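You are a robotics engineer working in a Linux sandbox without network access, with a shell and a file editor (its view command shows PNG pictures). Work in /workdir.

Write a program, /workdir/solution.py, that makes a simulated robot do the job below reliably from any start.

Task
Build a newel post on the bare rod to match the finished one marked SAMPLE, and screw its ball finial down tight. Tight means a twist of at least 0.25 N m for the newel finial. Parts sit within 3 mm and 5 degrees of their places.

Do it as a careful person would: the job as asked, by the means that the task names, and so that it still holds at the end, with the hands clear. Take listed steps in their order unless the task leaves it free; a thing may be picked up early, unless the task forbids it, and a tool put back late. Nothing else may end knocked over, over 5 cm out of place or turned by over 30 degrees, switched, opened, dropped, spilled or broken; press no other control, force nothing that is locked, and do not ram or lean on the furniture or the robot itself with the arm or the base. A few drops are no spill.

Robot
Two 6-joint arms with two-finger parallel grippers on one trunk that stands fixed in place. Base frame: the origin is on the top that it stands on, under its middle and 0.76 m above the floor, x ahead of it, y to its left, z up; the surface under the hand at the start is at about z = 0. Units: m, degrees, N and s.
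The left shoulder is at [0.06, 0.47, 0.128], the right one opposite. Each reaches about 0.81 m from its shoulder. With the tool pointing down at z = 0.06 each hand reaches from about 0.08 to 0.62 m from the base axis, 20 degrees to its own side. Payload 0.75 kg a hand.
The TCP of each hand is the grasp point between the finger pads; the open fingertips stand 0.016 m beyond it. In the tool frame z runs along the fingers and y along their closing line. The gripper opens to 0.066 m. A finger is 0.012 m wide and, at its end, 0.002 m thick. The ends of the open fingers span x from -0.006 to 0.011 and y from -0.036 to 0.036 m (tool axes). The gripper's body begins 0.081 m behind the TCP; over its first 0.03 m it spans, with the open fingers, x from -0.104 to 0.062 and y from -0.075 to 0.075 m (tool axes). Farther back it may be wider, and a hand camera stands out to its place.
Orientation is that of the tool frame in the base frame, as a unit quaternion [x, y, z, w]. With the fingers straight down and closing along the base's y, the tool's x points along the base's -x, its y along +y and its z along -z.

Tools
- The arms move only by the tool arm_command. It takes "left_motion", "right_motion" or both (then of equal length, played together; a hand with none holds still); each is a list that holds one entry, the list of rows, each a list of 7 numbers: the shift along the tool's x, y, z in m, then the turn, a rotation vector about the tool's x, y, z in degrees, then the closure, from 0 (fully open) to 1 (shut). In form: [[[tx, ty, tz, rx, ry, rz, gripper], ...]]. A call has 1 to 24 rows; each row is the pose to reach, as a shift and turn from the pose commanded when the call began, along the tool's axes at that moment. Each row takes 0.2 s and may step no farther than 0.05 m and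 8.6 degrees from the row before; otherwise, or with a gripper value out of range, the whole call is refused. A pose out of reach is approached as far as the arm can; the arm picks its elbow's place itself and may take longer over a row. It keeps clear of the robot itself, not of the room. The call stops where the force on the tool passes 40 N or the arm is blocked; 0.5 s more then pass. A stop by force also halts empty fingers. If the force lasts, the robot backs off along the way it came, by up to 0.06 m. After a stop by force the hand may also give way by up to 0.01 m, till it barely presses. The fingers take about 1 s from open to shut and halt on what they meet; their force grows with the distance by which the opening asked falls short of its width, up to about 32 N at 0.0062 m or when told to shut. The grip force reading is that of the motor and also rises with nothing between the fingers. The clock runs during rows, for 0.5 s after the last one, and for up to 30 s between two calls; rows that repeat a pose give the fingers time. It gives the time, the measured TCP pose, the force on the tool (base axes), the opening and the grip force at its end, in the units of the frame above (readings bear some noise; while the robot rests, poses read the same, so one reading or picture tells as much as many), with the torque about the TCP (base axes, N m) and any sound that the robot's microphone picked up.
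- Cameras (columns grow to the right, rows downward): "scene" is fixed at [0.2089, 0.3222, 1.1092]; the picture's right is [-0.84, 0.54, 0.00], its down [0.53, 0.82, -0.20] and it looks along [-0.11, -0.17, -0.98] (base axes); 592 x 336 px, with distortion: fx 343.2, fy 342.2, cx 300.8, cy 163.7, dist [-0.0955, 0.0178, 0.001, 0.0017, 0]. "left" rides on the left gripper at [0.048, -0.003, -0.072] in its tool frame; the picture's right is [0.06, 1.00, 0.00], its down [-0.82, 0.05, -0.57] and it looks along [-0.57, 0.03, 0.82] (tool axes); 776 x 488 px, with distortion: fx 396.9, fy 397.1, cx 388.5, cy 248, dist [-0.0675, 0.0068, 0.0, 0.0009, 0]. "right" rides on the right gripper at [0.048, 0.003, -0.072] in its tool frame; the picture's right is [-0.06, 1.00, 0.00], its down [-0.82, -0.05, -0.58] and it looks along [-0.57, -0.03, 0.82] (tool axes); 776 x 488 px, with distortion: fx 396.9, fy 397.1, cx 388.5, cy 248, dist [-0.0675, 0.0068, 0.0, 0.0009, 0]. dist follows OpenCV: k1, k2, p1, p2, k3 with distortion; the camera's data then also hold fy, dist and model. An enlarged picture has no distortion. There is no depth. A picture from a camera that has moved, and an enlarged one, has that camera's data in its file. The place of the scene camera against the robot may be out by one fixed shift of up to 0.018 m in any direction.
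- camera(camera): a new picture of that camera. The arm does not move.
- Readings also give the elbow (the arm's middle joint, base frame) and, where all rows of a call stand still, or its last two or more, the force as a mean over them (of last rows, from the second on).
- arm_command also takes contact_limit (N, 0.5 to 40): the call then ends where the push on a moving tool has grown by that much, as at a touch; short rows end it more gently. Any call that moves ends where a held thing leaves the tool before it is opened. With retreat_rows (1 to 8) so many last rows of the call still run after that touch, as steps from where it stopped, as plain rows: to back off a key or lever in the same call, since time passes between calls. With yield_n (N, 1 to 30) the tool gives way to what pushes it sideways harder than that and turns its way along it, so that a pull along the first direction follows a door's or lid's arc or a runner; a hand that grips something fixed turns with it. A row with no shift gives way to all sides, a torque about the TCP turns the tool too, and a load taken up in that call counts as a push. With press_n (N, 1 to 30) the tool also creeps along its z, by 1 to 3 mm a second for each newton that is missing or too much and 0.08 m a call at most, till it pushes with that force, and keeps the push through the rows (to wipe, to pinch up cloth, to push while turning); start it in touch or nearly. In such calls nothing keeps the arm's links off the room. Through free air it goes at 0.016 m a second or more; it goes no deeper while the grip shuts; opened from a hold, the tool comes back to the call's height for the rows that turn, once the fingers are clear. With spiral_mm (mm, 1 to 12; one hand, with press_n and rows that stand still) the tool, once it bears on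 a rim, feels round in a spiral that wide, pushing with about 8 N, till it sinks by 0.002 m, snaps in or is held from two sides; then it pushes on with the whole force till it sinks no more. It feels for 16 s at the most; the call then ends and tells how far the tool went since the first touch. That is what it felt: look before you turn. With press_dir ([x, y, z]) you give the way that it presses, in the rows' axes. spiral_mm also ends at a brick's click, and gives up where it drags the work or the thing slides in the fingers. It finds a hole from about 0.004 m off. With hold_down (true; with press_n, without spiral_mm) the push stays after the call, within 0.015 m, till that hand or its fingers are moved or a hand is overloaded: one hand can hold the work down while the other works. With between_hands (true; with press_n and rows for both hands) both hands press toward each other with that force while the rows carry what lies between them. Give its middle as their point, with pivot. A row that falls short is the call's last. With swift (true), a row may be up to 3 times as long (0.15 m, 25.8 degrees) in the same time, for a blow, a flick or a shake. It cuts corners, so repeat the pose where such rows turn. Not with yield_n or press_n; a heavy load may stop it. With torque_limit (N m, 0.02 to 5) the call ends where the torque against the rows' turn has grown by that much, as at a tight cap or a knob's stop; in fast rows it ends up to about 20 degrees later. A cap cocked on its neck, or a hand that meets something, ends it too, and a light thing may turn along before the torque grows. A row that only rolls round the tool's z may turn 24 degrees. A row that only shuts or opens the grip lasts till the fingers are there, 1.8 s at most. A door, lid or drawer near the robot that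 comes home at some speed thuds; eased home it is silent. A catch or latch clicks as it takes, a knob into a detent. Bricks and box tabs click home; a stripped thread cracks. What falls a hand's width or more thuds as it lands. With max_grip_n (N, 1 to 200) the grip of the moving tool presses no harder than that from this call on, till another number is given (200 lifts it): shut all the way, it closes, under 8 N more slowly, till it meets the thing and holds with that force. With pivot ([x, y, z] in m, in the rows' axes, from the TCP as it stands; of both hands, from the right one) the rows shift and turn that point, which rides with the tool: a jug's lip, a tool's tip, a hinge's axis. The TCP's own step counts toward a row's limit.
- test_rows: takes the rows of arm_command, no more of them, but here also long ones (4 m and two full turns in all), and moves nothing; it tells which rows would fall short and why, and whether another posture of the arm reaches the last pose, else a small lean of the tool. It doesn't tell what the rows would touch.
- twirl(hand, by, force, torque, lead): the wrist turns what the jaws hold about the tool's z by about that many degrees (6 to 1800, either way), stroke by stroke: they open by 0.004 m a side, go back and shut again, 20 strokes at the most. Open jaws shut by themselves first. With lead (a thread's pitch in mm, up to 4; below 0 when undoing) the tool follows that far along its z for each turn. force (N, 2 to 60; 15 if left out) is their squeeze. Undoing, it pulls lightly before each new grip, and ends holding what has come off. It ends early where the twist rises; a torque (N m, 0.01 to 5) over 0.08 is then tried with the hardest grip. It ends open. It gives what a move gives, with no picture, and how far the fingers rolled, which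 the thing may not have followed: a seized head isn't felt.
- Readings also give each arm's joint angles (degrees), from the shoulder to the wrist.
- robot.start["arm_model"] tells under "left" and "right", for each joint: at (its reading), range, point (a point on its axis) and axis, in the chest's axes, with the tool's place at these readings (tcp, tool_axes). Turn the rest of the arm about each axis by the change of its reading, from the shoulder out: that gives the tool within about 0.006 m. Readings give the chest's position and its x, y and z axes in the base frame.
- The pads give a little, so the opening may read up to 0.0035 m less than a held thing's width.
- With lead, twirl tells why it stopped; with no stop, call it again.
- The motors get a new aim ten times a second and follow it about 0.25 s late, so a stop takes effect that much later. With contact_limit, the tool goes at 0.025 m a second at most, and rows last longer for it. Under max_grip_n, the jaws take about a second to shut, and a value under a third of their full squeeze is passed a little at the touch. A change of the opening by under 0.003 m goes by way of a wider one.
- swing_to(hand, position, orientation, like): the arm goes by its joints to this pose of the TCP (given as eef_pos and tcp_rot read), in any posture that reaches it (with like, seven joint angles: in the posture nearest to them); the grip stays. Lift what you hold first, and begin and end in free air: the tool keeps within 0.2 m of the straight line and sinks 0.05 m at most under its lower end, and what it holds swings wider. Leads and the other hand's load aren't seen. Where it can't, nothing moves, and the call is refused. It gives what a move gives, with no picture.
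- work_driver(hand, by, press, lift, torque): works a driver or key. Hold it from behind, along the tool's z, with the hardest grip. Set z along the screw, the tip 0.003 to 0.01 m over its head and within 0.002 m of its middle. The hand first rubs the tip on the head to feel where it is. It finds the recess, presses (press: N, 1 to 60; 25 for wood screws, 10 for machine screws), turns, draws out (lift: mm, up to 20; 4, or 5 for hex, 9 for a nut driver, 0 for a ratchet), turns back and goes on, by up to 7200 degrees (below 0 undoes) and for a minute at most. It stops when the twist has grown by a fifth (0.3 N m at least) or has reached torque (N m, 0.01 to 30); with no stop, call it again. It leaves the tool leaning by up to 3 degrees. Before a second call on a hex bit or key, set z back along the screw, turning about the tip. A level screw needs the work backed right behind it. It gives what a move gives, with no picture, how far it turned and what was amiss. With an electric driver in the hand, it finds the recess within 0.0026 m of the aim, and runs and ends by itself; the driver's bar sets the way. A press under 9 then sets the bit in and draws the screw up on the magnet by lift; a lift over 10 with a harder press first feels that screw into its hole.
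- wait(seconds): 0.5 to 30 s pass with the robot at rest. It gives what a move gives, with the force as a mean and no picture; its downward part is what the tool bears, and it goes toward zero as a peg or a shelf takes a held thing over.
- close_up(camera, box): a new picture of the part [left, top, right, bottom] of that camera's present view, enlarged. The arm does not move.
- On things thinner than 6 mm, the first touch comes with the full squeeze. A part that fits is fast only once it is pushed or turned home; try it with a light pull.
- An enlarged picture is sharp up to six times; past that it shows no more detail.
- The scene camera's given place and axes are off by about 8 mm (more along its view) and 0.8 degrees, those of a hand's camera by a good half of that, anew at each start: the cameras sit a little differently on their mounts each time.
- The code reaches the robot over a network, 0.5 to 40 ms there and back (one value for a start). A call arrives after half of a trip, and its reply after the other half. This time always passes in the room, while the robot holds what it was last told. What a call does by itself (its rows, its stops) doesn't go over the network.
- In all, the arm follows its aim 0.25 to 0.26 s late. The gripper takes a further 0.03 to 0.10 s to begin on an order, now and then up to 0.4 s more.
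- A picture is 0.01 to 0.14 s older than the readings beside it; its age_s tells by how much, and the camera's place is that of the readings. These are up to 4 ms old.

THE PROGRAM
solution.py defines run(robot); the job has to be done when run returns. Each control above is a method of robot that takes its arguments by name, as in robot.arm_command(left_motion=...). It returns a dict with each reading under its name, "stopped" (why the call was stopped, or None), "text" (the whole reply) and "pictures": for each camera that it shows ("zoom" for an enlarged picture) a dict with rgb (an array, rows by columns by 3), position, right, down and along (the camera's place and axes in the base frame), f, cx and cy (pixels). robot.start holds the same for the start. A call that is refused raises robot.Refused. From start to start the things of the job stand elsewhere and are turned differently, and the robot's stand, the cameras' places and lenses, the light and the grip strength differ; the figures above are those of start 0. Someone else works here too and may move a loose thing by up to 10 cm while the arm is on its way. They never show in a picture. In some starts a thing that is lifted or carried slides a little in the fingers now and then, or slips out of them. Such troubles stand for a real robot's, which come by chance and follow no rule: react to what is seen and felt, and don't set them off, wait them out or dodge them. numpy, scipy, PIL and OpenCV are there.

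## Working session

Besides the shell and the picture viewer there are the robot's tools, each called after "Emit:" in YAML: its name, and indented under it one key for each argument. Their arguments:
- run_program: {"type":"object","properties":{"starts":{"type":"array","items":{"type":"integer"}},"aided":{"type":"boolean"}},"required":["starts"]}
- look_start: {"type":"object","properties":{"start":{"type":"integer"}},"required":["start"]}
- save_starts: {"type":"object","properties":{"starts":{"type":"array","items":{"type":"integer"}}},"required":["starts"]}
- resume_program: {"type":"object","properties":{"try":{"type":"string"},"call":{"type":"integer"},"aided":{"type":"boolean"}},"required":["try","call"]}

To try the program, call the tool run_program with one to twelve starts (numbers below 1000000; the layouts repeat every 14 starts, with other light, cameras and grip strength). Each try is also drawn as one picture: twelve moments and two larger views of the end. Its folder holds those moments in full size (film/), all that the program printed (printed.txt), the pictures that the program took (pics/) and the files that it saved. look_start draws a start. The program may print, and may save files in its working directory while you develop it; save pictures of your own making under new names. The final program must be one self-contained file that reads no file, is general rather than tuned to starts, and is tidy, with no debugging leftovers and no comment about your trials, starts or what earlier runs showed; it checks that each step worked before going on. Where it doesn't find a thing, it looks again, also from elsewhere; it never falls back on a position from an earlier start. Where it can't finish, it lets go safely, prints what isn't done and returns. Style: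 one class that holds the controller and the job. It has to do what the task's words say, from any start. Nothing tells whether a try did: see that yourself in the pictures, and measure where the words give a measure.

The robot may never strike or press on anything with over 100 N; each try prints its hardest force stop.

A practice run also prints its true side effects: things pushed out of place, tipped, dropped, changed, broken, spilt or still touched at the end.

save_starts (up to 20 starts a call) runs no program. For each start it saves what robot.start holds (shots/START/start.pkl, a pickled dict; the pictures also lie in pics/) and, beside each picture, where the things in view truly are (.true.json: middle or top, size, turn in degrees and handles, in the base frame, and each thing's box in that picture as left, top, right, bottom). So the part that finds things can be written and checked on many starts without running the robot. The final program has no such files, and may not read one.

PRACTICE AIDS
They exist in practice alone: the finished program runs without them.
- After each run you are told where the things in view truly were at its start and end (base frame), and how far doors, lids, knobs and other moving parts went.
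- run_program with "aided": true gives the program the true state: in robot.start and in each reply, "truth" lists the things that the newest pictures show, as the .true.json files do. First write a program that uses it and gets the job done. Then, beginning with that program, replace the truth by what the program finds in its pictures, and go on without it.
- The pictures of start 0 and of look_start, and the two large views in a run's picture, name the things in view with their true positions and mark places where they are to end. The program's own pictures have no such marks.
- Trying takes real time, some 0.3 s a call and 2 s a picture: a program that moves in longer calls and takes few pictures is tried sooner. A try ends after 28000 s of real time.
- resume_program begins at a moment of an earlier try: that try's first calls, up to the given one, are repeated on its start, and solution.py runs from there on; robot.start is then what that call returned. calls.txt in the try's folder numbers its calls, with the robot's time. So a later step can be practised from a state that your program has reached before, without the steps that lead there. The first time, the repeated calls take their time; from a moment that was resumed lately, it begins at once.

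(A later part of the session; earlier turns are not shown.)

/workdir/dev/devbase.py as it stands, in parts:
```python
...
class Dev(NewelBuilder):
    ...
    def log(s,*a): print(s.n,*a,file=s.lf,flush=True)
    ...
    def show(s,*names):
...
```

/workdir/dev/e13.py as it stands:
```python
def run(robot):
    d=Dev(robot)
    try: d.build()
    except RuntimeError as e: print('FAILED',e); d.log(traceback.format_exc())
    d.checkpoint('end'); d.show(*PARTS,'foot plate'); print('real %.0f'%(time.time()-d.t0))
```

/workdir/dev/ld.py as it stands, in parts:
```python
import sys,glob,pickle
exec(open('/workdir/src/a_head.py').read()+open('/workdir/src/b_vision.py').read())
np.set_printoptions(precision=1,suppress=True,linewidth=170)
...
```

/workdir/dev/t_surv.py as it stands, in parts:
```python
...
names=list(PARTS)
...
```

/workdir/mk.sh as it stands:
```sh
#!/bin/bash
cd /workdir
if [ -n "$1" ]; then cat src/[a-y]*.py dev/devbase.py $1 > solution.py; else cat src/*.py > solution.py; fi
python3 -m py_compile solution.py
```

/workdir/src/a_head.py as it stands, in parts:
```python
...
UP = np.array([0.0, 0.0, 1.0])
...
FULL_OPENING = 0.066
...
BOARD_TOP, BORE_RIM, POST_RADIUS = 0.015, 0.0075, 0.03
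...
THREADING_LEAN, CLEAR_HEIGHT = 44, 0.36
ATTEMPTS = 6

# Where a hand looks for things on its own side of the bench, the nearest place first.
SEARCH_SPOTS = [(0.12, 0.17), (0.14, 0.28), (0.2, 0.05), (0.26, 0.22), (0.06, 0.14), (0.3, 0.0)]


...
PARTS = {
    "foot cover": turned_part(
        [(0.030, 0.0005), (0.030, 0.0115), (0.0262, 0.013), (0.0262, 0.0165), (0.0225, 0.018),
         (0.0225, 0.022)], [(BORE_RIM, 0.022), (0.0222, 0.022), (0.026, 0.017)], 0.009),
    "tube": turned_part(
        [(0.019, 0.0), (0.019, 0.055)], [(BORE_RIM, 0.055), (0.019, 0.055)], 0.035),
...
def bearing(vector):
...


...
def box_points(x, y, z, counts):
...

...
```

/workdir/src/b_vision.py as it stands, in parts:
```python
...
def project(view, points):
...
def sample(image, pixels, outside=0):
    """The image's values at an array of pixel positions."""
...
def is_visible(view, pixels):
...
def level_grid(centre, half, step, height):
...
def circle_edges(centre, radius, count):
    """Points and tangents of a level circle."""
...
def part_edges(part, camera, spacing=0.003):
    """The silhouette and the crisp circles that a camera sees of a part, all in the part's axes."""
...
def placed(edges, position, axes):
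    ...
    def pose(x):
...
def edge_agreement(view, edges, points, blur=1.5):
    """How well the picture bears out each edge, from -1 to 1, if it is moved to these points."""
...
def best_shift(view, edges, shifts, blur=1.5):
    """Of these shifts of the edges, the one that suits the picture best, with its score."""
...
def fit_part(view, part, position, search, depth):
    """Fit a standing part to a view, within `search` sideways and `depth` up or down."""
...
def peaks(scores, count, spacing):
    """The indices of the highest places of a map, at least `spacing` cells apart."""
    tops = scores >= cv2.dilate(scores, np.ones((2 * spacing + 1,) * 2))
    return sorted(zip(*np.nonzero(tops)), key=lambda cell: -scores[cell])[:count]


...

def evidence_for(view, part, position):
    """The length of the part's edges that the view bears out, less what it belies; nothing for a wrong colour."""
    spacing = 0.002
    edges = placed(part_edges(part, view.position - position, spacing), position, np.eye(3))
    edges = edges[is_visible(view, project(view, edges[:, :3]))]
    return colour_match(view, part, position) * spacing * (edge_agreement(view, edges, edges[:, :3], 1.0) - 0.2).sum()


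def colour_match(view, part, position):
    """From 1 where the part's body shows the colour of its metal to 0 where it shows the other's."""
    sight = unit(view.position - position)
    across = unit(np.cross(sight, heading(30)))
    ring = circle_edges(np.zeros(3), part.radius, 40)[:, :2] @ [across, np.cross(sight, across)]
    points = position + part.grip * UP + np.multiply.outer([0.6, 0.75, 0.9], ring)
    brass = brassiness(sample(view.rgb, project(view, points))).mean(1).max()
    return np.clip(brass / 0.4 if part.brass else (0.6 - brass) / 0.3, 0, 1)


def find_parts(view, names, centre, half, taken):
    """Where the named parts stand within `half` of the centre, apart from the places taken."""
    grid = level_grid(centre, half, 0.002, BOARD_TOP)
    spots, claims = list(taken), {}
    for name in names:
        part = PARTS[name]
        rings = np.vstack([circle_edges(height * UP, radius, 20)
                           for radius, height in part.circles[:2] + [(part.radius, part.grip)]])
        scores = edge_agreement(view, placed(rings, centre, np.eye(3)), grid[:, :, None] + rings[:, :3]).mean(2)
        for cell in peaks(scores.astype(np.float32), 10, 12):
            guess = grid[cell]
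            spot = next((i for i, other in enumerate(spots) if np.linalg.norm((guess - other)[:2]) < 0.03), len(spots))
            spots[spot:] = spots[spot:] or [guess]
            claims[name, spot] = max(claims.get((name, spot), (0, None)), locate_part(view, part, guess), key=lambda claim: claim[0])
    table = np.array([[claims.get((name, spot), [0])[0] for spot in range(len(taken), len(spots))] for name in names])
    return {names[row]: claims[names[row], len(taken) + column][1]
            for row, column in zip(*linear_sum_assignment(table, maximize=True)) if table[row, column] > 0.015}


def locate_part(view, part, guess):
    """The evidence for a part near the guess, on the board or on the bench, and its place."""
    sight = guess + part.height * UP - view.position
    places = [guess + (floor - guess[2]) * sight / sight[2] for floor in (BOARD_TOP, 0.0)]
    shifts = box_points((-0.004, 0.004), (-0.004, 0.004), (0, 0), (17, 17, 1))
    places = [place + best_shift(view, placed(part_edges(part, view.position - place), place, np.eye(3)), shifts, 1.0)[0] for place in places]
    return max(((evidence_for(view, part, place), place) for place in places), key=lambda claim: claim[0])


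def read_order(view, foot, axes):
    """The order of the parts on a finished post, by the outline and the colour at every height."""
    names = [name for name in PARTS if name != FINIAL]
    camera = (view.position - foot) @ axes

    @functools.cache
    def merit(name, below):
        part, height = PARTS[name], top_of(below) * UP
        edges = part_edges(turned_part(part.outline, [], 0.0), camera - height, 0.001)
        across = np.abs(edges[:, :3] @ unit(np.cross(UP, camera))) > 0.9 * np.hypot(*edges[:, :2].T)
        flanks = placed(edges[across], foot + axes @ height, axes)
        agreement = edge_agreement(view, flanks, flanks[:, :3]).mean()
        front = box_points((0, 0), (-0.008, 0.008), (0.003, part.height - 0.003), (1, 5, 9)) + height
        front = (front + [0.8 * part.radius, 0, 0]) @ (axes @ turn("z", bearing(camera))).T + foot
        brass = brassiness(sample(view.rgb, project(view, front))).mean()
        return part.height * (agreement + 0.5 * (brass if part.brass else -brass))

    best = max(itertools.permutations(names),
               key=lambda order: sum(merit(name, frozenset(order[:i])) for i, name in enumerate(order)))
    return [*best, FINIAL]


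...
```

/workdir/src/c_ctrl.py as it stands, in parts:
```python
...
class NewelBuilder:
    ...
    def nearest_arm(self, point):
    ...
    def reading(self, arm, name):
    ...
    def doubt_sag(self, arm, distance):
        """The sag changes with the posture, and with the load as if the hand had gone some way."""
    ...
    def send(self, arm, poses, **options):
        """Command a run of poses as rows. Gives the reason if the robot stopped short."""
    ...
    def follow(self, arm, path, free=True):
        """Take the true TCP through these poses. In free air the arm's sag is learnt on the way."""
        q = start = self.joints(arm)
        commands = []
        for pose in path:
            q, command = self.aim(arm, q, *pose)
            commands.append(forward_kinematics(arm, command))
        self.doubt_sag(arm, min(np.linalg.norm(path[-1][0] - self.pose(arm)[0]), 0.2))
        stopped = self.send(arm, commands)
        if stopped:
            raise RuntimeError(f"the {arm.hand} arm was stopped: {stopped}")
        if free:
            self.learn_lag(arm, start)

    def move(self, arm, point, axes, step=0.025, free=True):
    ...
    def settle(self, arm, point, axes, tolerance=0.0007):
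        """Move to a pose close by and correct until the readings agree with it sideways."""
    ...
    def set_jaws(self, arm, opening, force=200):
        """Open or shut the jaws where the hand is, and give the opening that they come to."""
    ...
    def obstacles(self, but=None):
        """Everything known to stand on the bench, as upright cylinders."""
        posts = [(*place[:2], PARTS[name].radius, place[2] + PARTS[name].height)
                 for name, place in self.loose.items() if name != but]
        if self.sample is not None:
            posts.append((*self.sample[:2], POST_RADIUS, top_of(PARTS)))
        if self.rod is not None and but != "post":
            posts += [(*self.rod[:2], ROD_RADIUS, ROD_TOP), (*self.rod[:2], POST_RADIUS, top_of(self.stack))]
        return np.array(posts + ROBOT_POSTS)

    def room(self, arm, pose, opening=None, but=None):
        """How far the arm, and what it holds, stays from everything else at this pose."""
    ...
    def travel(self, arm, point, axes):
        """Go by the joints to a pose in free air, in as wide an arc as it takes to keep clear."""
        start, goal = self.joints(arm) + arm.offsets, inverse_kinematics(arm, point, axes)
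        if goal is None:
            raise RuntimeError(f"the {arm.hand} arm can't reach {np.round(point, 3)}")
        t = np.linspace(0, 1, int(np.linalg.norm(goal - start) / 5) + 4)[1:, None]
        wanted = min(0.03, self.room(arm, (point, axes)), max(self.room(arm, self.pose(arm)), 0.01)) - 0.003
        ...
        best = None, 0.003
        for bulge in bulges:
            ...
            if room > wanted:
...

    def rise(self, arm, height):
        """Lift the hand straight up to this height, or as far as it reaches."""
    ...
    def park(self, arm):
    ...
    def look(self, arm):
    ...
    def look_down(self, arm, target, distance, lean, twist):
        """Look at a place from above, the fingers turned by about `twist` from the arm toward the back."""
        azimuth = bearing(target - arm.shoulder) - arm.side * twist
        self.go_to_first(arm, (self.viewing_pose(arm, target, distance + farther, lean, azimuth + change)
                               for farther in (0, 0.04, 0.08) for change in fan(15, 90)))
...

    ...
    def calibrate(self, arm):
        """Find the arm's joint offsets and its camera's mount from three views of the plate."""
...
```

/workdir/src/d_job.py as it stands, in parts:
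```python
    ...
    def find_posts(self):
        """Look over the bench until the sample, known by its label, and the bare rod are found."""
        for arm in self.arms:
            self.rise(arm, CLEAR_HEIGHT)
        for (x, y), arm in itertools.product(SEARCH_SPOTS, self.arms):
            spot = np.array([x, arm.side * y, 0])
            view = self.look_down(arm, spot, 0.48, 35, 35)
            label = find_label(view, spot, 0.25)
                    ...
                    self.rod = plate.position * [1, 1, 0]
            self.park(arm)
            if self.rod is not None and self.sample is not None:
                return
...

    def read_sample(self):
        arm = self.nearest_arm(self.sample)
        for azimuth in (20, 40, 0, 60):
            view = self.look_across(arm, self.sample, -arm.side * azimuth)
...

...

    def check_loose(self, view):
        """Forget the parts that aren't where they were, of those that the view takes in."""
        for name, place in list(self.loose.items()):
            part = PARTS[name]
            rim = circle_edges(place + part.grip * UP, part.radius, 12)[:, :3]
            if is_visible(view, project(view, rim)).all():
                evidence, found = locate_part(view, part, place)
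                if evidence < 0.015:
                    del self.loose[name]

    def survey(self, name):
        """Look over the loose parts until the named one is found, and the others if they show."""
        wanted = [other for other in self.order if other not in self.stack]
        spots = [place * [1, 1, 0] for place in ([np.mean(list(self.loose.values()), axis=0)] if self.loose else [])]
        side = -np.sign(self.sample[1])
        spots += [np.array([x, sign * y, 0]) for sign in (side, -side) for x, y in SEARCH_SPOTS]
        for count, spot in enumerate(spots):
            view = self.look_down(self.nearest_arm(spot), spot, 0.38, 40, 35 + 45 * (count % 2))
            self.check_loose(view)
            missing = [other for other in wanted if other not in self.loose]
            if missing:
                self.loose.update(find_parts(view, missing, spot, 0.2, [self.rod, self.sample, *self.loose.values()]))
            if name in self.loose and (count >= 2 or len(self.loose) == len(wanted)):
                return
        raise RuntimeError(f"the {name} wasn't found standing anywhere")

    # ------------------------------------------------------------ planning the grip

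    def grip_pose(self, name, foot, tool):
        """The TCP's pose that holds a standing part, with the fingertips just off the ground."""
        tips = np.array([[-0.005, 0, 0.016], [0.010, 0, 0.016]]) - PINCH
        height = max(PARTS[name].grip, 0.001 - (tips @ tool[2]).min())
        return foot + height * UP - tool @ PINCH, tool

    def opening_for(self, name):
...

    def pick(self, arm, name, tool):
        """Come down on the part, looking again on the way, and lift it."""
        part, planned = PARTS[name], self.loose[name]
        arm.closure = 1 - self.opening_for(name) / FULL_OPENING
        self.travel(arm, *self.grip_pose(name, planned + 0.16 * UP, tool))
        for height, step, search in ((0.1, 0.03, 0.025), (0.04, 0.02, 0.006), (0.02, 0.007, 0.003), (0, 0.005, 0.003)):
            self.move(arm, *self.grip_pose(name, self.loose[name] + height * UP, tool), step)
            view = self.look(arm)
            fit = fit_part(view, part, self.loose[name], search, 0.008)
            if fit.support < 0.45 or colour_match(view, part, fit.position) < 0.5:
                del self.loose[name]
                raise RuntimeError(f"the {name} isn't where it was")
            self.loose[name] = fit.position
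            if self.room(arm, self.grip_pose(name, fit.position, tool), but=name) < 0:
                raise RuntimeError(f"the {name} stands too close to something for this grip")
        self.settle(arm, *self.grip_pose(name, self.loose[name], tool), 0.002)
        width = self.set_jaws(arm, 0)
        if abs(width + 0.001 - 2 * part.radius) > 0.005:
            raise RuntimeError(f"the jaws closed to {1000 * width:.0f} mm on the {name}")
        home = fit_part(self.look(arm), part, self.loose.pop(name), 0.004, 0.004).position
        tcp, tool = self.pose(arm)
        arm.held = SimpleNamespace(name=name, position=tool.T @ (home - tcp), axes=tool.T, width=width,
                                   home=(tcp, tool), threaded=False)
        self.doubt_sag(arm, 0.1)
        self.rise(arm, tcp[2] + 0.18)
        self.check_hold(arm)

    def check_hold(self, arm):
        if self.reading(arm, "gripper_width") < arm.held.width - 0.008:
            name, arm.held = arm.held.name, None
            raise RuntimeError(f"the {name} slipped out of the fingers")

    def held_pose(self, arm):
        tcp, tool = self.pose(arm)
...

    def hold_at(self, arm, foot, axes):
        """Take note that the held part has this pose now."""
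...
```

View /workdir/v.png

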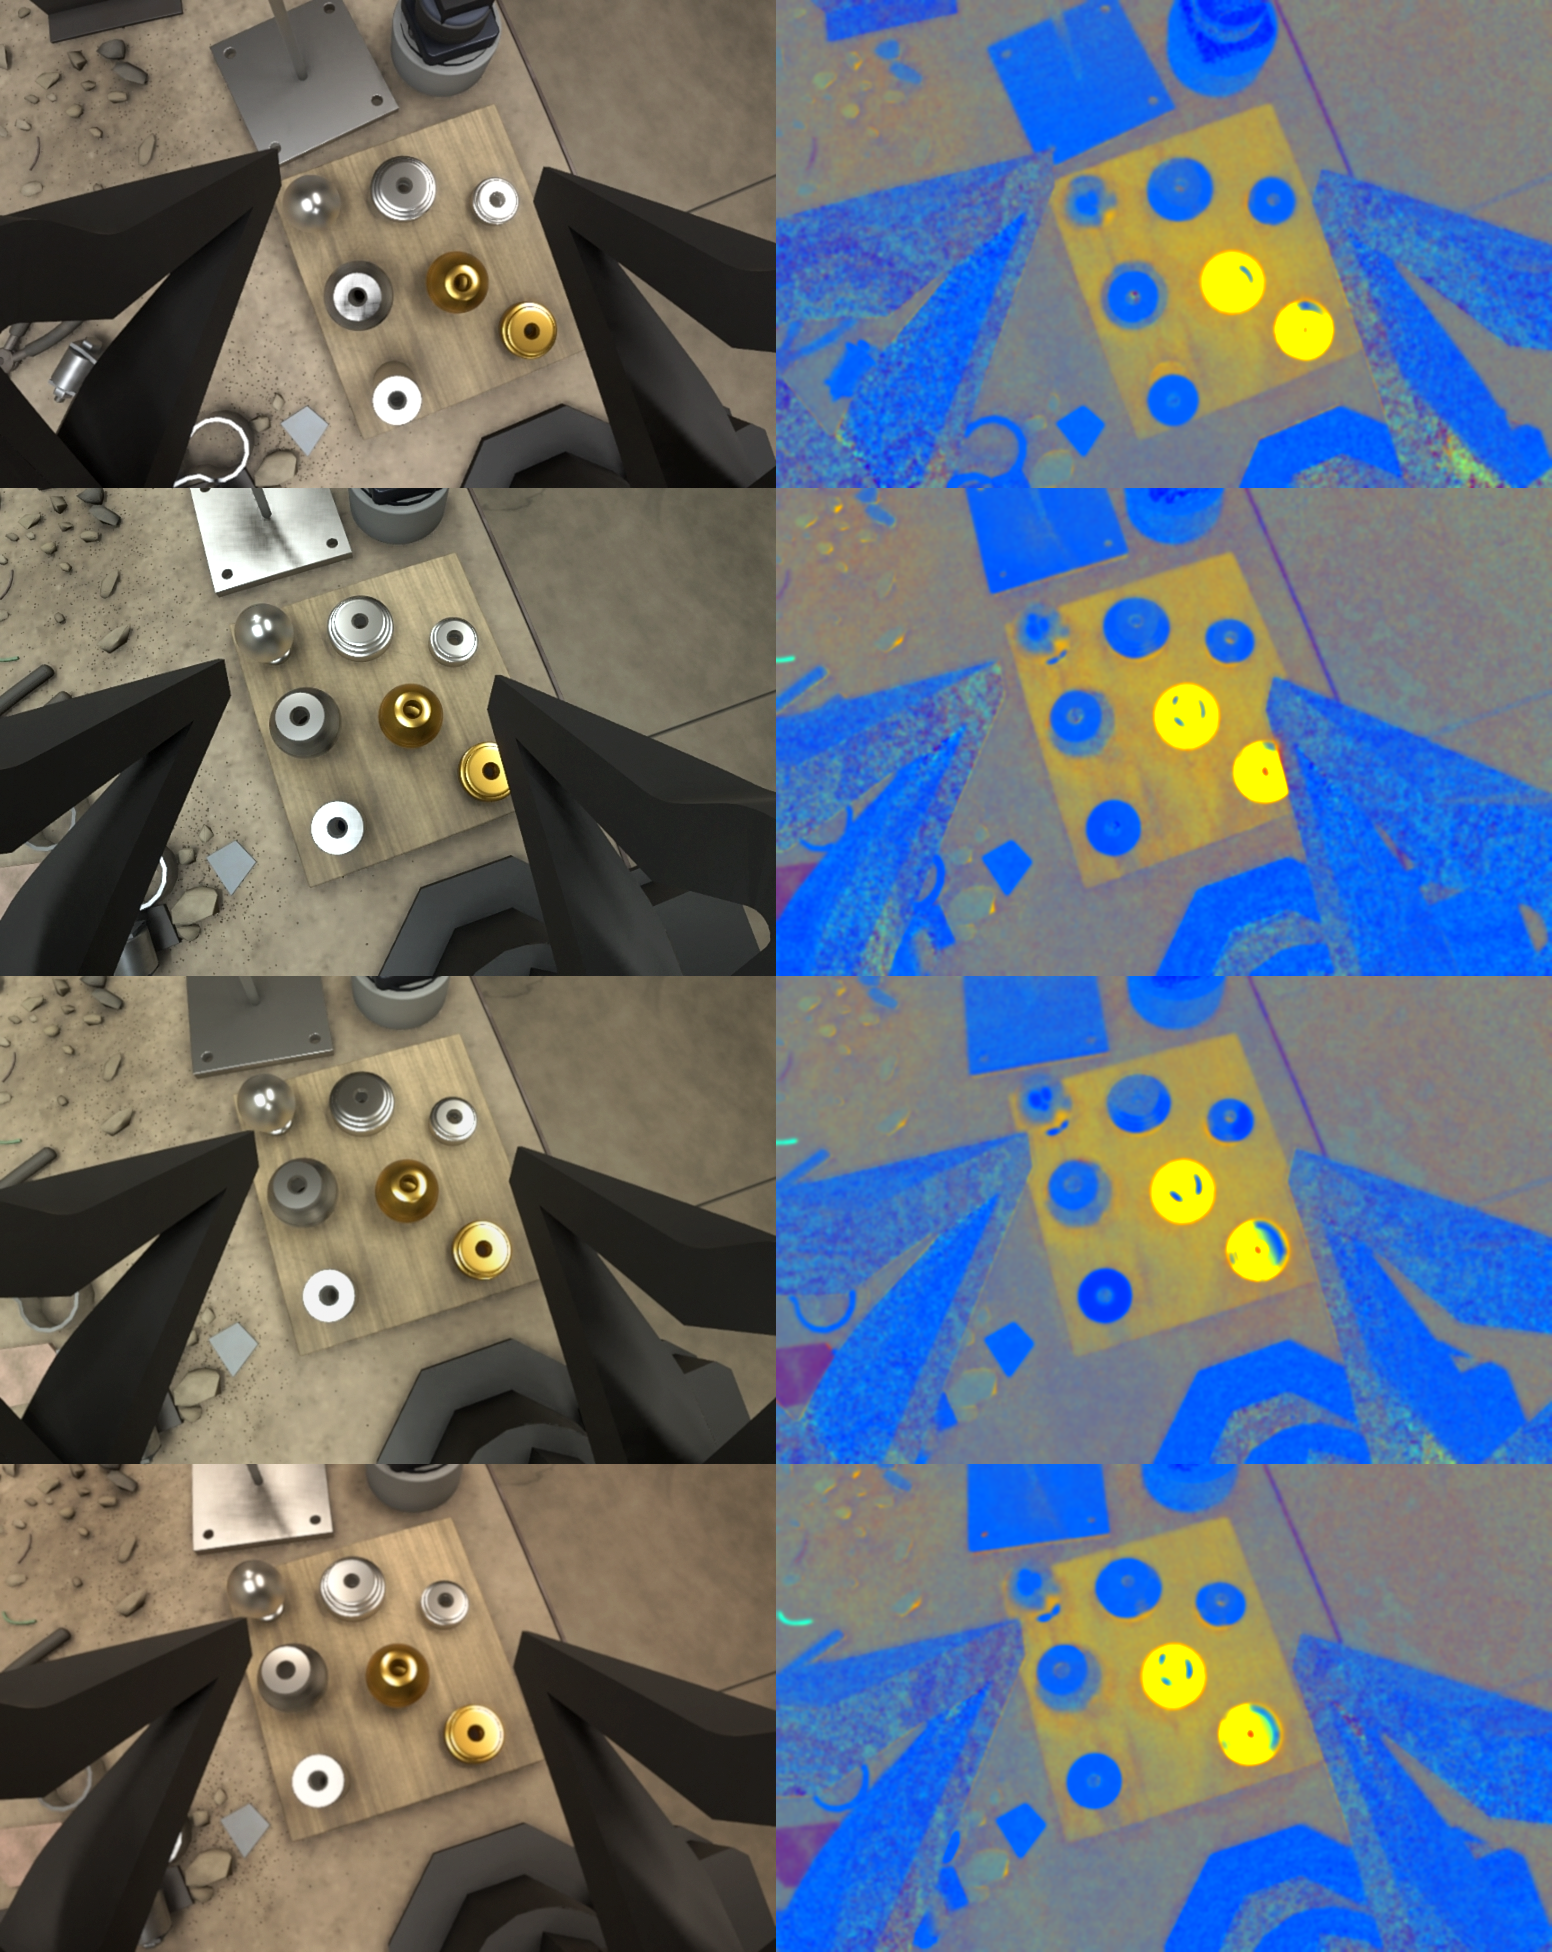

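```bash
cd /workdir && python3 - <<'E'
s=open('src/b_vision.py').read()
old=s[s.index('def evidence_for'):s.index('def colour_match')]
s=s.replace(old,'''def warmth(view):
    """How much redder than the bench each pixel is: below -0.1 for steel that mirrors the ceiling."""
    if "warmth" not in view.fields:
        smooth = cv2.GaussianBlur(view.rgb, (0, 0), 1.5) + 8
        ratio = np.log(smooth[..., 0] / smooth[..., 2])
        view.fields["warmth"] = ratio - np.median(ratio[(view.blind == 0) & (smooth.mean(2) > 70)])
    return view.fields["warmth"]


def metal_share(view, part, position):
    """The share of a standing part's top that has the colour of its metal, seen from above."""
    top = sample(warmth(view), project(view, circle_edges(position + part.height * UP, 0.0105, 24)[:, :3]))
    return np.mean(top > 0.3 if part.brass else top < -0.04)


def evidence_for(view, part, position):
    """The length of the part's edges that a view from above bears out, less what it belies."""
    spacing = 0.002
    edges = placed(part_edges(part, view.position - position, spacing), position, np.eye(3))
    edges = edges[is_visible(view, project(view, edges[:, :3]))]
    length = spacing * (edge_agreement(view, edges, edges[:, :3], 1.0) - 0.2).sum()
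    if not part.circles:
        length += 0.04 * glint(view, part, position)
    return length * colour_match(view, part, position) * min(2 * metal_share(view, part, position), 1)


def glint(view, part, position):
    """From 0 to 1, how clearly the middle of a polished ball mirrors a lamp while its rim stays dull."""
    rings = np.stack([circle_edges(position + part.grip * UP, share * part.radius, 40)[:, :3]
                      for share in (0.1, 0.2, 0.3, 0.4, 0.5, 0.8)])
    light = sample(view.rgb, project(view, rings)).mean(2)
    return np.clip(light[:-1].max() / (np.percentile(light[-1], 80) + 1) - 1, 0, 1)


''')
old=s[s.index('def find_parts'):s.index('def read_order')]
s=s.replace(old,'''def find_parts(view, names, centre, half, taken):
    """Where the named parts stand within `half` of the centre, apart from the places taken."""
    grid = level_grid(centre, half, 0.002, BOARD_TOP)
    spots, claims = list(taken), {}
    for name in names:
        part = PARTS[name]
        rings = np.vstack([circle_edges(height * UP, radius, 20)
                           for radius, height in part.circles[:2] + [(part.radius, part.grip)]])
        scores = edge_agreement(view, placed(rings, centre, np.eye(3)), grid[:, :, None] + rings[:, :3]).mean(2)
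        tint = cv2.blur(sample(warmth(view), project(view, grid + part.height * UP)), (11, 11))
        scores = (scores + 1) * (tint > 0.2 if part.brass else tint < -0.02)
        for cell in peaks(scores.astype(np.float32), 10, 12):
            guess = grid[cell]
            spot = next((i for i, other in enumerate(spots) if np.linalg.norm((guess - other)[:2]) < 0.03), len(spots))
            if spot == len(spots):
                spots.append(guess)
            claims[name, spot] = max(claims.get((name, spot), (0, None)), locate_part(view, part, guess), key=lambda claim: claim[0])
    table = np.array([[claims.get((name, spot), [0])[0] for spot in range(len(taken), len(spots))] for name in names])
    find_parts.claims = [(e, n, p) for (n, s), (e, p) in claims.items() if p is not None]
    return {names[row]: claims[names[row], len(taken) + column][1]
            for row, column in zip(*linear_sum_assignment(table, maximize=True)) if table[row, column] > 0.015}


def locate_part(view, part, guess):
    """The evidence for a part near the guess, on the board or on the bench, and its place."""
    sight = guess + part.height * UP - view.position
    places = [guess + (floor - guess[2]) * sight / sight[2] for floor in (BOARD_TOP, 0.0)]
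    shifts = box_points((-0.004, 0.004), (-0.004, 0.004), (0, 0), (17, 17, 1))
    places = [place + best_shift(view, placed(part_edges(part, view.position - place), place, np.eye(3)), shifts, 1.0)[0] for place in places]
    return max(evidence_for(view, part, place) for place in places), places[0]


''')
s=s.replace("    return sorted(zip(*np.nonzero(tops)), key=lambda cell: -scores[cell])[:count]","    return sorted(zip(*np.nonzero(tops & (scores > 0))), key=lambda cell: -scores[cell])[:count]")
open('src/b_vision.py','w').write(s)
E
python3 dev/t_surv.py '019_start1/view_036*' '019_start1/view_063*' '019_start1/view_083*' '016*/view_016*' '016*/view_018*' '016*/view_020*'
```

```text
019_start1/view_036_survey-su foot 118/ 0 z15 | tube 100/ 4 z15 | coll 113/ 0 z15 | urn 170/ 0 z15 | bead 103/ 0 z15 | neck  81/10 z15 | fini  80/59 z15 4s
019_start1/view_063_survey-su foot  48/ 0 z15 | tube 147/11 z15 | coll  91/ 0 z15 | urn 179/ 0 z15 | bead 100/ 0 z15 | neck  93/ 6 z15 | fini  88/19 z15 3s
019_start1/view_083_survey-su foot  60/ 0 z15 | tube 157/ 7 z15 | coll  38/ 0 z15 | urn 172/ 0 z15 | bead 105/ 0 z15 | neck  96/ 0 z15 | fini 100/ 8 z15 3s
016_start16/view_016 foot 177/ 0 z15 | tube 133/ 0 z15 | coll  74/ 0 z15 | urn 203/ 0 z15 | bead 107/ 0 z15 | neck 106/ 1 z15 | fini  98/28 z15 3s
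016_start17/view_016 foot 189/ 0 z15 | tube 157/ 0 z15 | coll  27/ 0 z15 | urn 196/ 0 z15 | bead 108/ 0 z15 | neck 100/ 0 z15 | fini  84/16 z15 3s
016_start20/view_016 foot 123/ 0 z15 | tube 123/ 0 z15 | coll  83/ 0 z15 | urn 162/ 0 z15 | bead 104/ 0 z15 | neck  89/ 5 z15 | fini  89/15 z15 3s
016_start22/view_016 foot 121/ 0 z15 | tube 145/ 0 z15 | coll- -99/ 0 z-9 | urn 117/ 0 z15 | bead 105/ 0 z15 | neck  84/ 0 z15 | fini  75/ 9 z15 3s
016_start23/view_016 foot 146/ 0 z15 | tube 114/ 0 z15 | coll  91/ 0 z15 | urn 147/ 0 z15 | bead  95/ 0 z15 | neck  78/ 8 z15 | fini  81/12 z15 3s
016_start24/view_016 foot 138/ 0 z15 | tube 131/ 0 z15 | coll  91/ 0 z15 | urn 189/ 0 z15 | bead 109/ 0 z15 | neck 100/ 0 z15 | fini  88/ 6 z15 3s
016_start16/view_018 foot 145/ 0 z15 | tube  80/ 9 z15 | coll 127/ 0 z15 | urn 186/ 0 z15 | bead 119/ 0 z15 | neck  84/ 0 z15 | fini  83/24 z15 3s
016_start17/view_018 foot 145/ 0 z15 | tube  87/ 0 z15 | coll  20/ 0 z15 | urn 180/ 0 z15 | bead 116/ 0 z15 | neck  75/ 0 z15 | fini  85/ 5 z15 3s
016_start20/view_018 foot 101/ 0 z15 | tube  93/ 0 z15 | coll  67/ 0 z15 | urn 157/ 0 z15 | bead  92/ 0 z15 | neck  62/ 1 z15 | fini  64/ 0 z15 3s
016_start22/view_018 foot  94/ 0 z15 | tube  96/ 0 z15 | coll- -99/ 0 z-9 | urn 155/ 0 z15 | bead  97/ 0 z15 | neck  75/ 0 z15 | finiWRONG -99/16 z15 3s
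016_start23/view_018 foot 103/ 0 z15 | tube  97/ 0 z15 | coll- -99/ 0 z-9 | urn 148/ 1 z15 | bead  95/ 0 z15 | neck  71/ 0 z15 | fini  72/ 0 z15 3s
016_start24/view_018 foot 138/ 0 z15 | tube  95/ 0 z15 | coll 121/ 0 z15 | urn 154/ 0 z15 | bead  99/ 0 z15 | neck  74/ 0 z15 | fini  69/ 7 z15 3s
016_start16/view_020 foot 138/ 9 z15 | tube 103/ 0 z15 | coll 126/ 0 z15 | urn 157/ 0 z15 | bead  99/ 0 z15 | neck  79/ 0 z15 | fini  80/ 9 z15 3s
016_start17/view_020 foot 166/ 4 z15 | tube-   4/11 z-9 | coll 128/ 0 z15 | urn 180/15 z15 | bead 118/ 0 z15 | neck  93/ 8 z15 | fini  66/25 z15 3s
016_start20/view_020 foot 117/ 1 z15 | tube  85/ 0 z15 | coll  64/ 0 z15 | urn 157/ 0 z15 | bead 103/ 0 z15 | neck  85/ 4 z15 | fini  74/21 z15 3s
016_start22/view_020 foot 112/ 0 z15 | tube  95/11 z15 | coll 109/ 0 z15 | urn 143/ 0 z15 | bead 105/ 0 z15 | neck  82/29 z15 | fini  78/ 9 z15 3s
016_start23/view_020 foot 142/65 z15 | tube  86/ 0 z15 | coll  71/ 0 z15 | urn 146/ 0 z15 | bead  97/ 0 z15 | neck  68/14 z15 | fini  76/29 z15 4s
016_start24/view_020 foot 133/ 0 z15 | tube  80/ 0 z15 | coll  16/ 0 z15 | urn 165/11 z15 | bead 103/ 0 z15 | neck  89/ 0 z15 | fini  80/23 z15 3s
```

```bash
cd /workdir && python3 - <<'E'
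def sub(f,*pairs):
    s=open(f).read()
    for a,b in zip(pairs[::2],pairs[1::2]):
        assert a in s,a
        s=s.replace(a,b)
    open(f,'w').write(s)
def cut(f,a,b):
    s=open(f).read(); return s[s.index(a):s.index(b)]
open('dev/ed.py','w').write('''def sub(f,*pairs):
    f='/workdir/'+f; s=open(f).read()
    for a,b in zip(pairs[::2],pairs[1::2]):
        assert s.count(a)==1,(s.count(a),a)
        s=s.replace(a,b)
    open(f,'w').write(s)
def between(f,a,b,new):
    f='/workdir/'+f; s=open(f).read(); i=s.index(a); j=s.index(b,i+1) if b else len(s)
    open(f,'w').write(s[:i]+new+s[j:])
A,B,C,D='src/a_head.py','src/b_vision.py','src/c_ctrl.py','src/d_job.py'
''')
exec(open('dev/ed.py').read())
sub(B,'''    find_parts.claims = [(e, n, p) for (n, s), (e, p) in claims.items() if p is not None]
    return {names[row]: claims[names[row], len(taken) + column][1]
            for row, column in zip(*linear_sum_assignment(table, maximize=True)) if table[row, column] > 0.015}''',
'''    return {names[row]: claims[names[row], len(taken) + column]
            for row, column in zip(*linear_sum_assignment(table, maximize=True)) if table[row, column] > FAINT}''',
'"""Where the named parts stand within `half` of the centre, apart from the places taken."""','"""The evidence for each named part within `half` of the centre, and its place. Some places are taken."""')
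sub(A,"ATTEMPTS = 6\n","ATTEMPTS = 6\n\n# Lengths of confirmed edge that hint at a part, and that leave no doubt of it.\nFAINT, PLAIN = 0.035, 0.07\n")
between(D,'    def check_loose','    # ------------------------------------------------------------ planning','''    def check_loose(self, view):
        """Forget the parts that aren't where they were, of those that the view takes in."""
        for name, place in list(self.loose.items()):
            part = PARTS[name]
            rim = circle_edges(place + part.grip * UP, part.radius, 12)[:, :3]
            if is_visible(view, project(view, rim)).all() and locate_part(view, part, place)[0] < FAINT:
                del self.loose[name]

    def survey(self, name):
        """Look over the loose parts until the named one is found, and the others if they show."""
        side = -np.sign(self.sample[1])
        spots = [np.array([x, sign * y, 0]) for sign in (side, -side) for x, y in SEARCH_SPOTS]
        if self.loose:
            spots.insert(0, np.mean(list(self.loose.values()), axis=0) * [1, 1, 0])
        evidence = dict.fromkeys(self.loose, PLAIN)

        def unsure():
            return [other for other in self.order
                    if other not in self.stack and (other not in self.loose or evidence[other] < PLAIN)]

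        for count, spot in enumerate(spots):
            view = self.look_down(self.nearest_arm(spot), spot, 0.38, 40, 35 + 45 * (count % 2))
            self.check_loose(view)
            if unsure():
                taken = [self.rod, self.sample, *(self.loose[other] for other in self.loose if other not in unsure())]
                for other, (strength, place) in find_parts(view, unsure(), spot, 0.2, taken).items():
                    if other not in self.loose or strength > evidence[other]:
                        evidence[other], self.loose[other] = strength, place
            if not unsure() or (name in self.loose and count >= 2):
                return
        raise RuntimeError(f"the {name} wasn't found standing anywhere")

''')
between(D,'    def pick(','    def held_pose','''    def pick(self, arm, name, tool):
        """Come down on the part, looking again on the way, and lift it."""
        part = PARTS[name]
        arm.closure = 1 - self.opening_for(name) / FULL_OPENING
        self.travel(arm, *self.grip_pose(name, self.loose[name] + 0.16 * UP, tool))
        for height, step, search, depth in ((0.1, 0.03, 0.025, 0.016), (0.045, 0.015, 0.006, 0.008),
                                            (0.02, 0.007, 0.003, 0.005), (0, 0.004, 0.003, 0.004)):
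            point, _ = self.grip_pose(name, self.loose[name] + height * UP, tool)
            self.move(arm, point, tool, step)
            if self.pose(arm)[0][2] > point[2] + 0.005 + 0.1 * height:
                raise RuntimeError(f"the hand met something on its way down to the {name}")
            view = self.look(arm)
            fit = fit_part(view, part, self.loose[name], search, depth)
            if fit.support < 0.5 or colour_match(view, part, fit.position) < 0.5:
                del self.loose[name]
                raise RuntimeError(f"the {name} isn't where it was")
            self.loose[name] = fit.position
            if self.room(arm, self.grip_pose(name, fit.position, tool), but=name) < -0.002:
                raise RuntimeError(f"the {name} stands too close to something for this grip")
        self.settle(arm, *self.grip_pose(name, self.loose[name], tool), 0.0015)
        width = self.set_jaws(arm, 0)
        if abs(width + 0.001 - 2 * part.radius) > 0.005:
            raise RuntimeError(f"the jaws closed to {1000 * width:.0f} mm on the {name}")
        foot = fit_part(self.look(arm), part, self.loose.pop(name), 0.004, 0.004).position
        arm.held = SimpleNamespace(name=name, width=width, home=self.pose(arm), threaded=False)
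        self.hold_at(arm, foot, np.eye(3))
        self.doubt_sag(arm, 0.1)
        self.rise(arm, foot[2] + 0.18)

''')
s=open(D).read().replace("            self.check_hold(arm)\n","").replace("        self.check_hold(arm)\n",""); open(D,'w').write(s)
sub(C,'''        stopped = self.send(arm, commands)
        if stopped:''','''        stopped = self.send(arm, commands)
        if arm.held and self.reading(arm, "gripper_width") < arm.held.width - 0.008:
            name, arm.held = arm.held.name, None
            raise RuntimeError(f"the {name} slipped out of the fingers")
        if stopped:''',
"int(np.linalg.norm(goal - start) / 5) + 4","int(np.linalg.norm(goal - start) / 7) + 4",
'''        azimuth = bearing(target - arm.shoulder) - arm.side * twist
''','''        if np.linalg.norm((self.pose(self.other(arm))[0] - target)[:2]) < 0.19:
            self.park(self.other(arm))
        azimuth = bearing(target - arm.shoulder) - arm.side * twist
''')
sub(D,"            self.park(arm)\n            if self.rod","            if self.rod",'''        for arm in self.arms:
            self.calibrate(arm)
            self.park(arm)
        self.read_sample()
''','''        reader = self.nearest_arm(self.sample)
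        self.calibrate(reader)
        self.read_sample(reader)
        self.calibrate(self.other(reader))
''','''    def read_sample(self):
        arm = self.nearest_arm(self.sample)
''','''    def read_sample(self, arm):
''')
E
cat > dev/tl.sh <<'E'
#!/bin/bash
# tl.sh RUNDIR [from] [to]: compact log
awk -v a=${2:-0} -v b=${3:-9999} '$1>=a && $1<=b' /workdir/runs/$1/dev.log | grep -v "travel [lr] t" | cut -c1-${W:-190}
E
chmod +x dev/tl.sh; ./mk.sh dev/e13.py
```

```text
(no output)
```

Emit:
run_program:
  starts: [1,2]
  aided: true

```text
start 1: the program ran to its end; ended at 568 s after 360 calls; force stops 3, the hardest at 42 N; side effects: none; picture: runs/020_start1/film.png
truly, at the start (base frame, m): newel foot plate middle [0.139, -0.016, 0.118], turned -84.0 degrees; newel foot cover middle [0.09, 0.125, 0.026], turned -90.0 degrees; newel tube middle [0.16, 0.285, 0.043], turned -90.0 degrees; newel collar middle [0.03, 0.285, 0.023], turned -90.0 degrees; newel urn middle [0.16, 0.2, 0.045], turned -90.0 degrees; newel bead middle [0.078, 0.22, 0.038], turned -90.0 degrees; newel neck ring middle [0.015, 0.165, 0.023], turned -90.0 degrees; newel finial middle [0.17, 0.115, 0.045], turned -90.0 degrees; gear wheel middle [0.512, -0.521, 0.04], turned -90.0 degrees; cement flake middle [0.394, -0.38, 0.002], turned 29.0 degrees; cement flake middle [0.458, -0.39, 0.002], turned 71.0 degrees; cement flake middle [0.448, -0.354, 0.002], turned 48.0 degrees; cement flake middle [0.487, -0.335, 0.002], turned 35.0 degrees; wire end middle [0.461, -0.314, 0.001], turned -47.0 degrees; cement flake middle [0.426, -0.3, 0.002], turned 13.0 degrees; rusty plate middle [0.296, -0.332, 0.002], turned -90.0 degrees
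truly, at the end (base frame, m): newel foot plate middle [0.139, -0.016, 0.118], turned -84.0 degrees; newel foot cover middle [0.139, -0.017, 0.021], turned 115.0 degrees; newel tube middle [0.139, -0.017, 0.06], turned -80.0 degrees; newel collar middle [0.14, -0.016, 0.095], turned 122.0 degrees; newel urn middle [0.139, -0.016, 0.133], turned -123.0 degrees; newel bead middle [0.078, 0.22, 0.038], turned -90.0 degrees; newel neck ring middle [0.015, 0.165, 0.023], turned -90.0 degrees; newel finial middle [0.17, 0.115, 0.045], turned -90.0 degrees; angle iron middle [0.299, -0.159, 0.018], turned 171.0 degrees; stone chip middle [0.31, -0.12, 0.008], turned -59.0 degrees; scrap plate middle [0.296, -0.242, 0.002], turned -90.0 degrees; stone chip middle [0.298, -0.084, 0.007], turned -33.0 degrees; stone chip middle [0.349, -0.123, 0.005], turned -80.0 degrees; stone chip middle [0.384, -0.115, 0.004], turned 4.0 degrees; finished sample post middle [0.116, -0.305, 0.143], turned -77.0 degrees; stone chip middle [0.426, -0.159, 0.004], turned -76.0 degrees
Setback: the tube isn't where it was.
Setback: the left arm was stopped: stopped in row 5 (left hand): the force on the tool passed its limit at 40 N (the readings are from after the stop); the commanded pose is now the measured one.
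Setback: the left arm was stopped: stopped in row 5 (left hand): the force on the tool passed its limit at 42 N (the readings are from after the stop); the commanded pose is now the measured one.
Setback: the left arm was stopped: stopped in row 5 (left hand): the force on the tool passed its limit at 40 N (the readings are from after the stop); the commanded pose is now the measured one.
Setback: the hand met something on its way down to the bead.
Setback: the hand met something on its way down to the bead.
Setback: the hand met something on its way down to the bead.
Setback: the hand met something on its way down to the bead.
Setback: the hand met something on its way down to the bead.
Setback: the hand met something on its way down to the bead.
FAILED the bead couldn't be fitted
real 708

start 2: the program ran to its end; ended at 662 s after 434 calls; force stops 0; side effects: none; picture: runs/020_start2/film.png
truly, at the start (base frame, m): newel foot plate middle [0.133, -0.022, 0.118], turned -90.0 degrees; newel foot cover middle [0.081, 0.135, 0.026], turned -88.0 degrees; newel tube middle [0.147, 0.296, 0.043], turned -88.0 degrees; newel collar middle [0.017, 0.293, 0.023], turned -88.0 degrees; newel urn middle [0.149, 0.211, 0.045], turned -88.0 degrees; newel bead middle [0.067, 0.229, 0.038], turned -88.0 degrees; newel neck ring middle [0.005, 0.173, 0.023], turned -88.0 degrees; newel finial middle [0.161, 0.127, 0.045], turned -88.0 degrees; gear wheel middle [0.512, -0.521, 0.04], turned -90.0 degrees; cement flake middle [0.394, -0.38, 0.002], turned 29.0 degrees; cement flake middle [0.458, -0.39, 0.002], turned 71.0 degrees; cement flake middle [0.448, -0.354, 0.002], turned 48.0 degrees; cement flake middle [0.482, -0.376, 0.002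], turned -57.0 degrees; cement flake middle [0.487, -0.335, 0.002], turned 35.0 degrees; wire end middle [0.461, -0.314, 0.001], turned -47.0 degrees; cement flake middle [0.426, -0.3, 0.002], turned 13.0 degrees
truly, at the end (base frame, m): newel foot plate middle [0.134, -0.022, 0.118], turned -90.0 degrees; newel foot cover middle [0.134, -0.023, 0.021], turned 128.0 degrees; newel tube middle [0.134, -0.022, 0.06], turned -102.0 degrees; newel collar middle [0.133, -0.022, 0.095], turned 131.0 degrees; newel urn middle [0.134, -0.022, 0.133], turned -127.0 degrees; newel bead middle [0.067, 0.229, 0.038], turned -88.0 degrees; newel neck ring middle [0.005, 0.173, 0.023], turned -88.0 degrees; newel finial middle [0.161, 0.127, 0.045], turned -88.0 degrees; angle iron middle [0.299, -0.159, 0.018], turned 171.0 degrees; scrap plate middle [0.296, -0.242, 0.002], turned -90.0 degrees; stone chip middle [0.31, -0.12, 0.008], turned -59.0 degrees; stone chip middle [0.298, -0.084, 0.007], turned -33.0 degrees; stone chip middle [0.384, -0.115, 0.004], turned 4.0 degrees; finished sample post middle [0.118, -0.325, 0.143], turned -74.0 degrees; cement flake middle [0.387, -0.096, 0.002], turned -38.0 degrees; stone chip middle [0.426, -0.159, 0.004], turned -76.0 degrees
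Setback: the plate isn't where it was.
Setback: the collar isn't where it was.
Setback: the collar didn't go onto the rod.
Setback: the hand met something on its way down to the collar.
Setback: the hand met something on its way down to the bead.
Setback: the hand met something on its way down to the bead.
Setback: the hand met something on its way down to the bead.
Setback: the hand met something on its way down to the bead.
Setback: the hand met something on its way down to the bead.
Setback: the hand met something on its way down to the bead.
FAILED the bead couldn't be fitted
real 842
```

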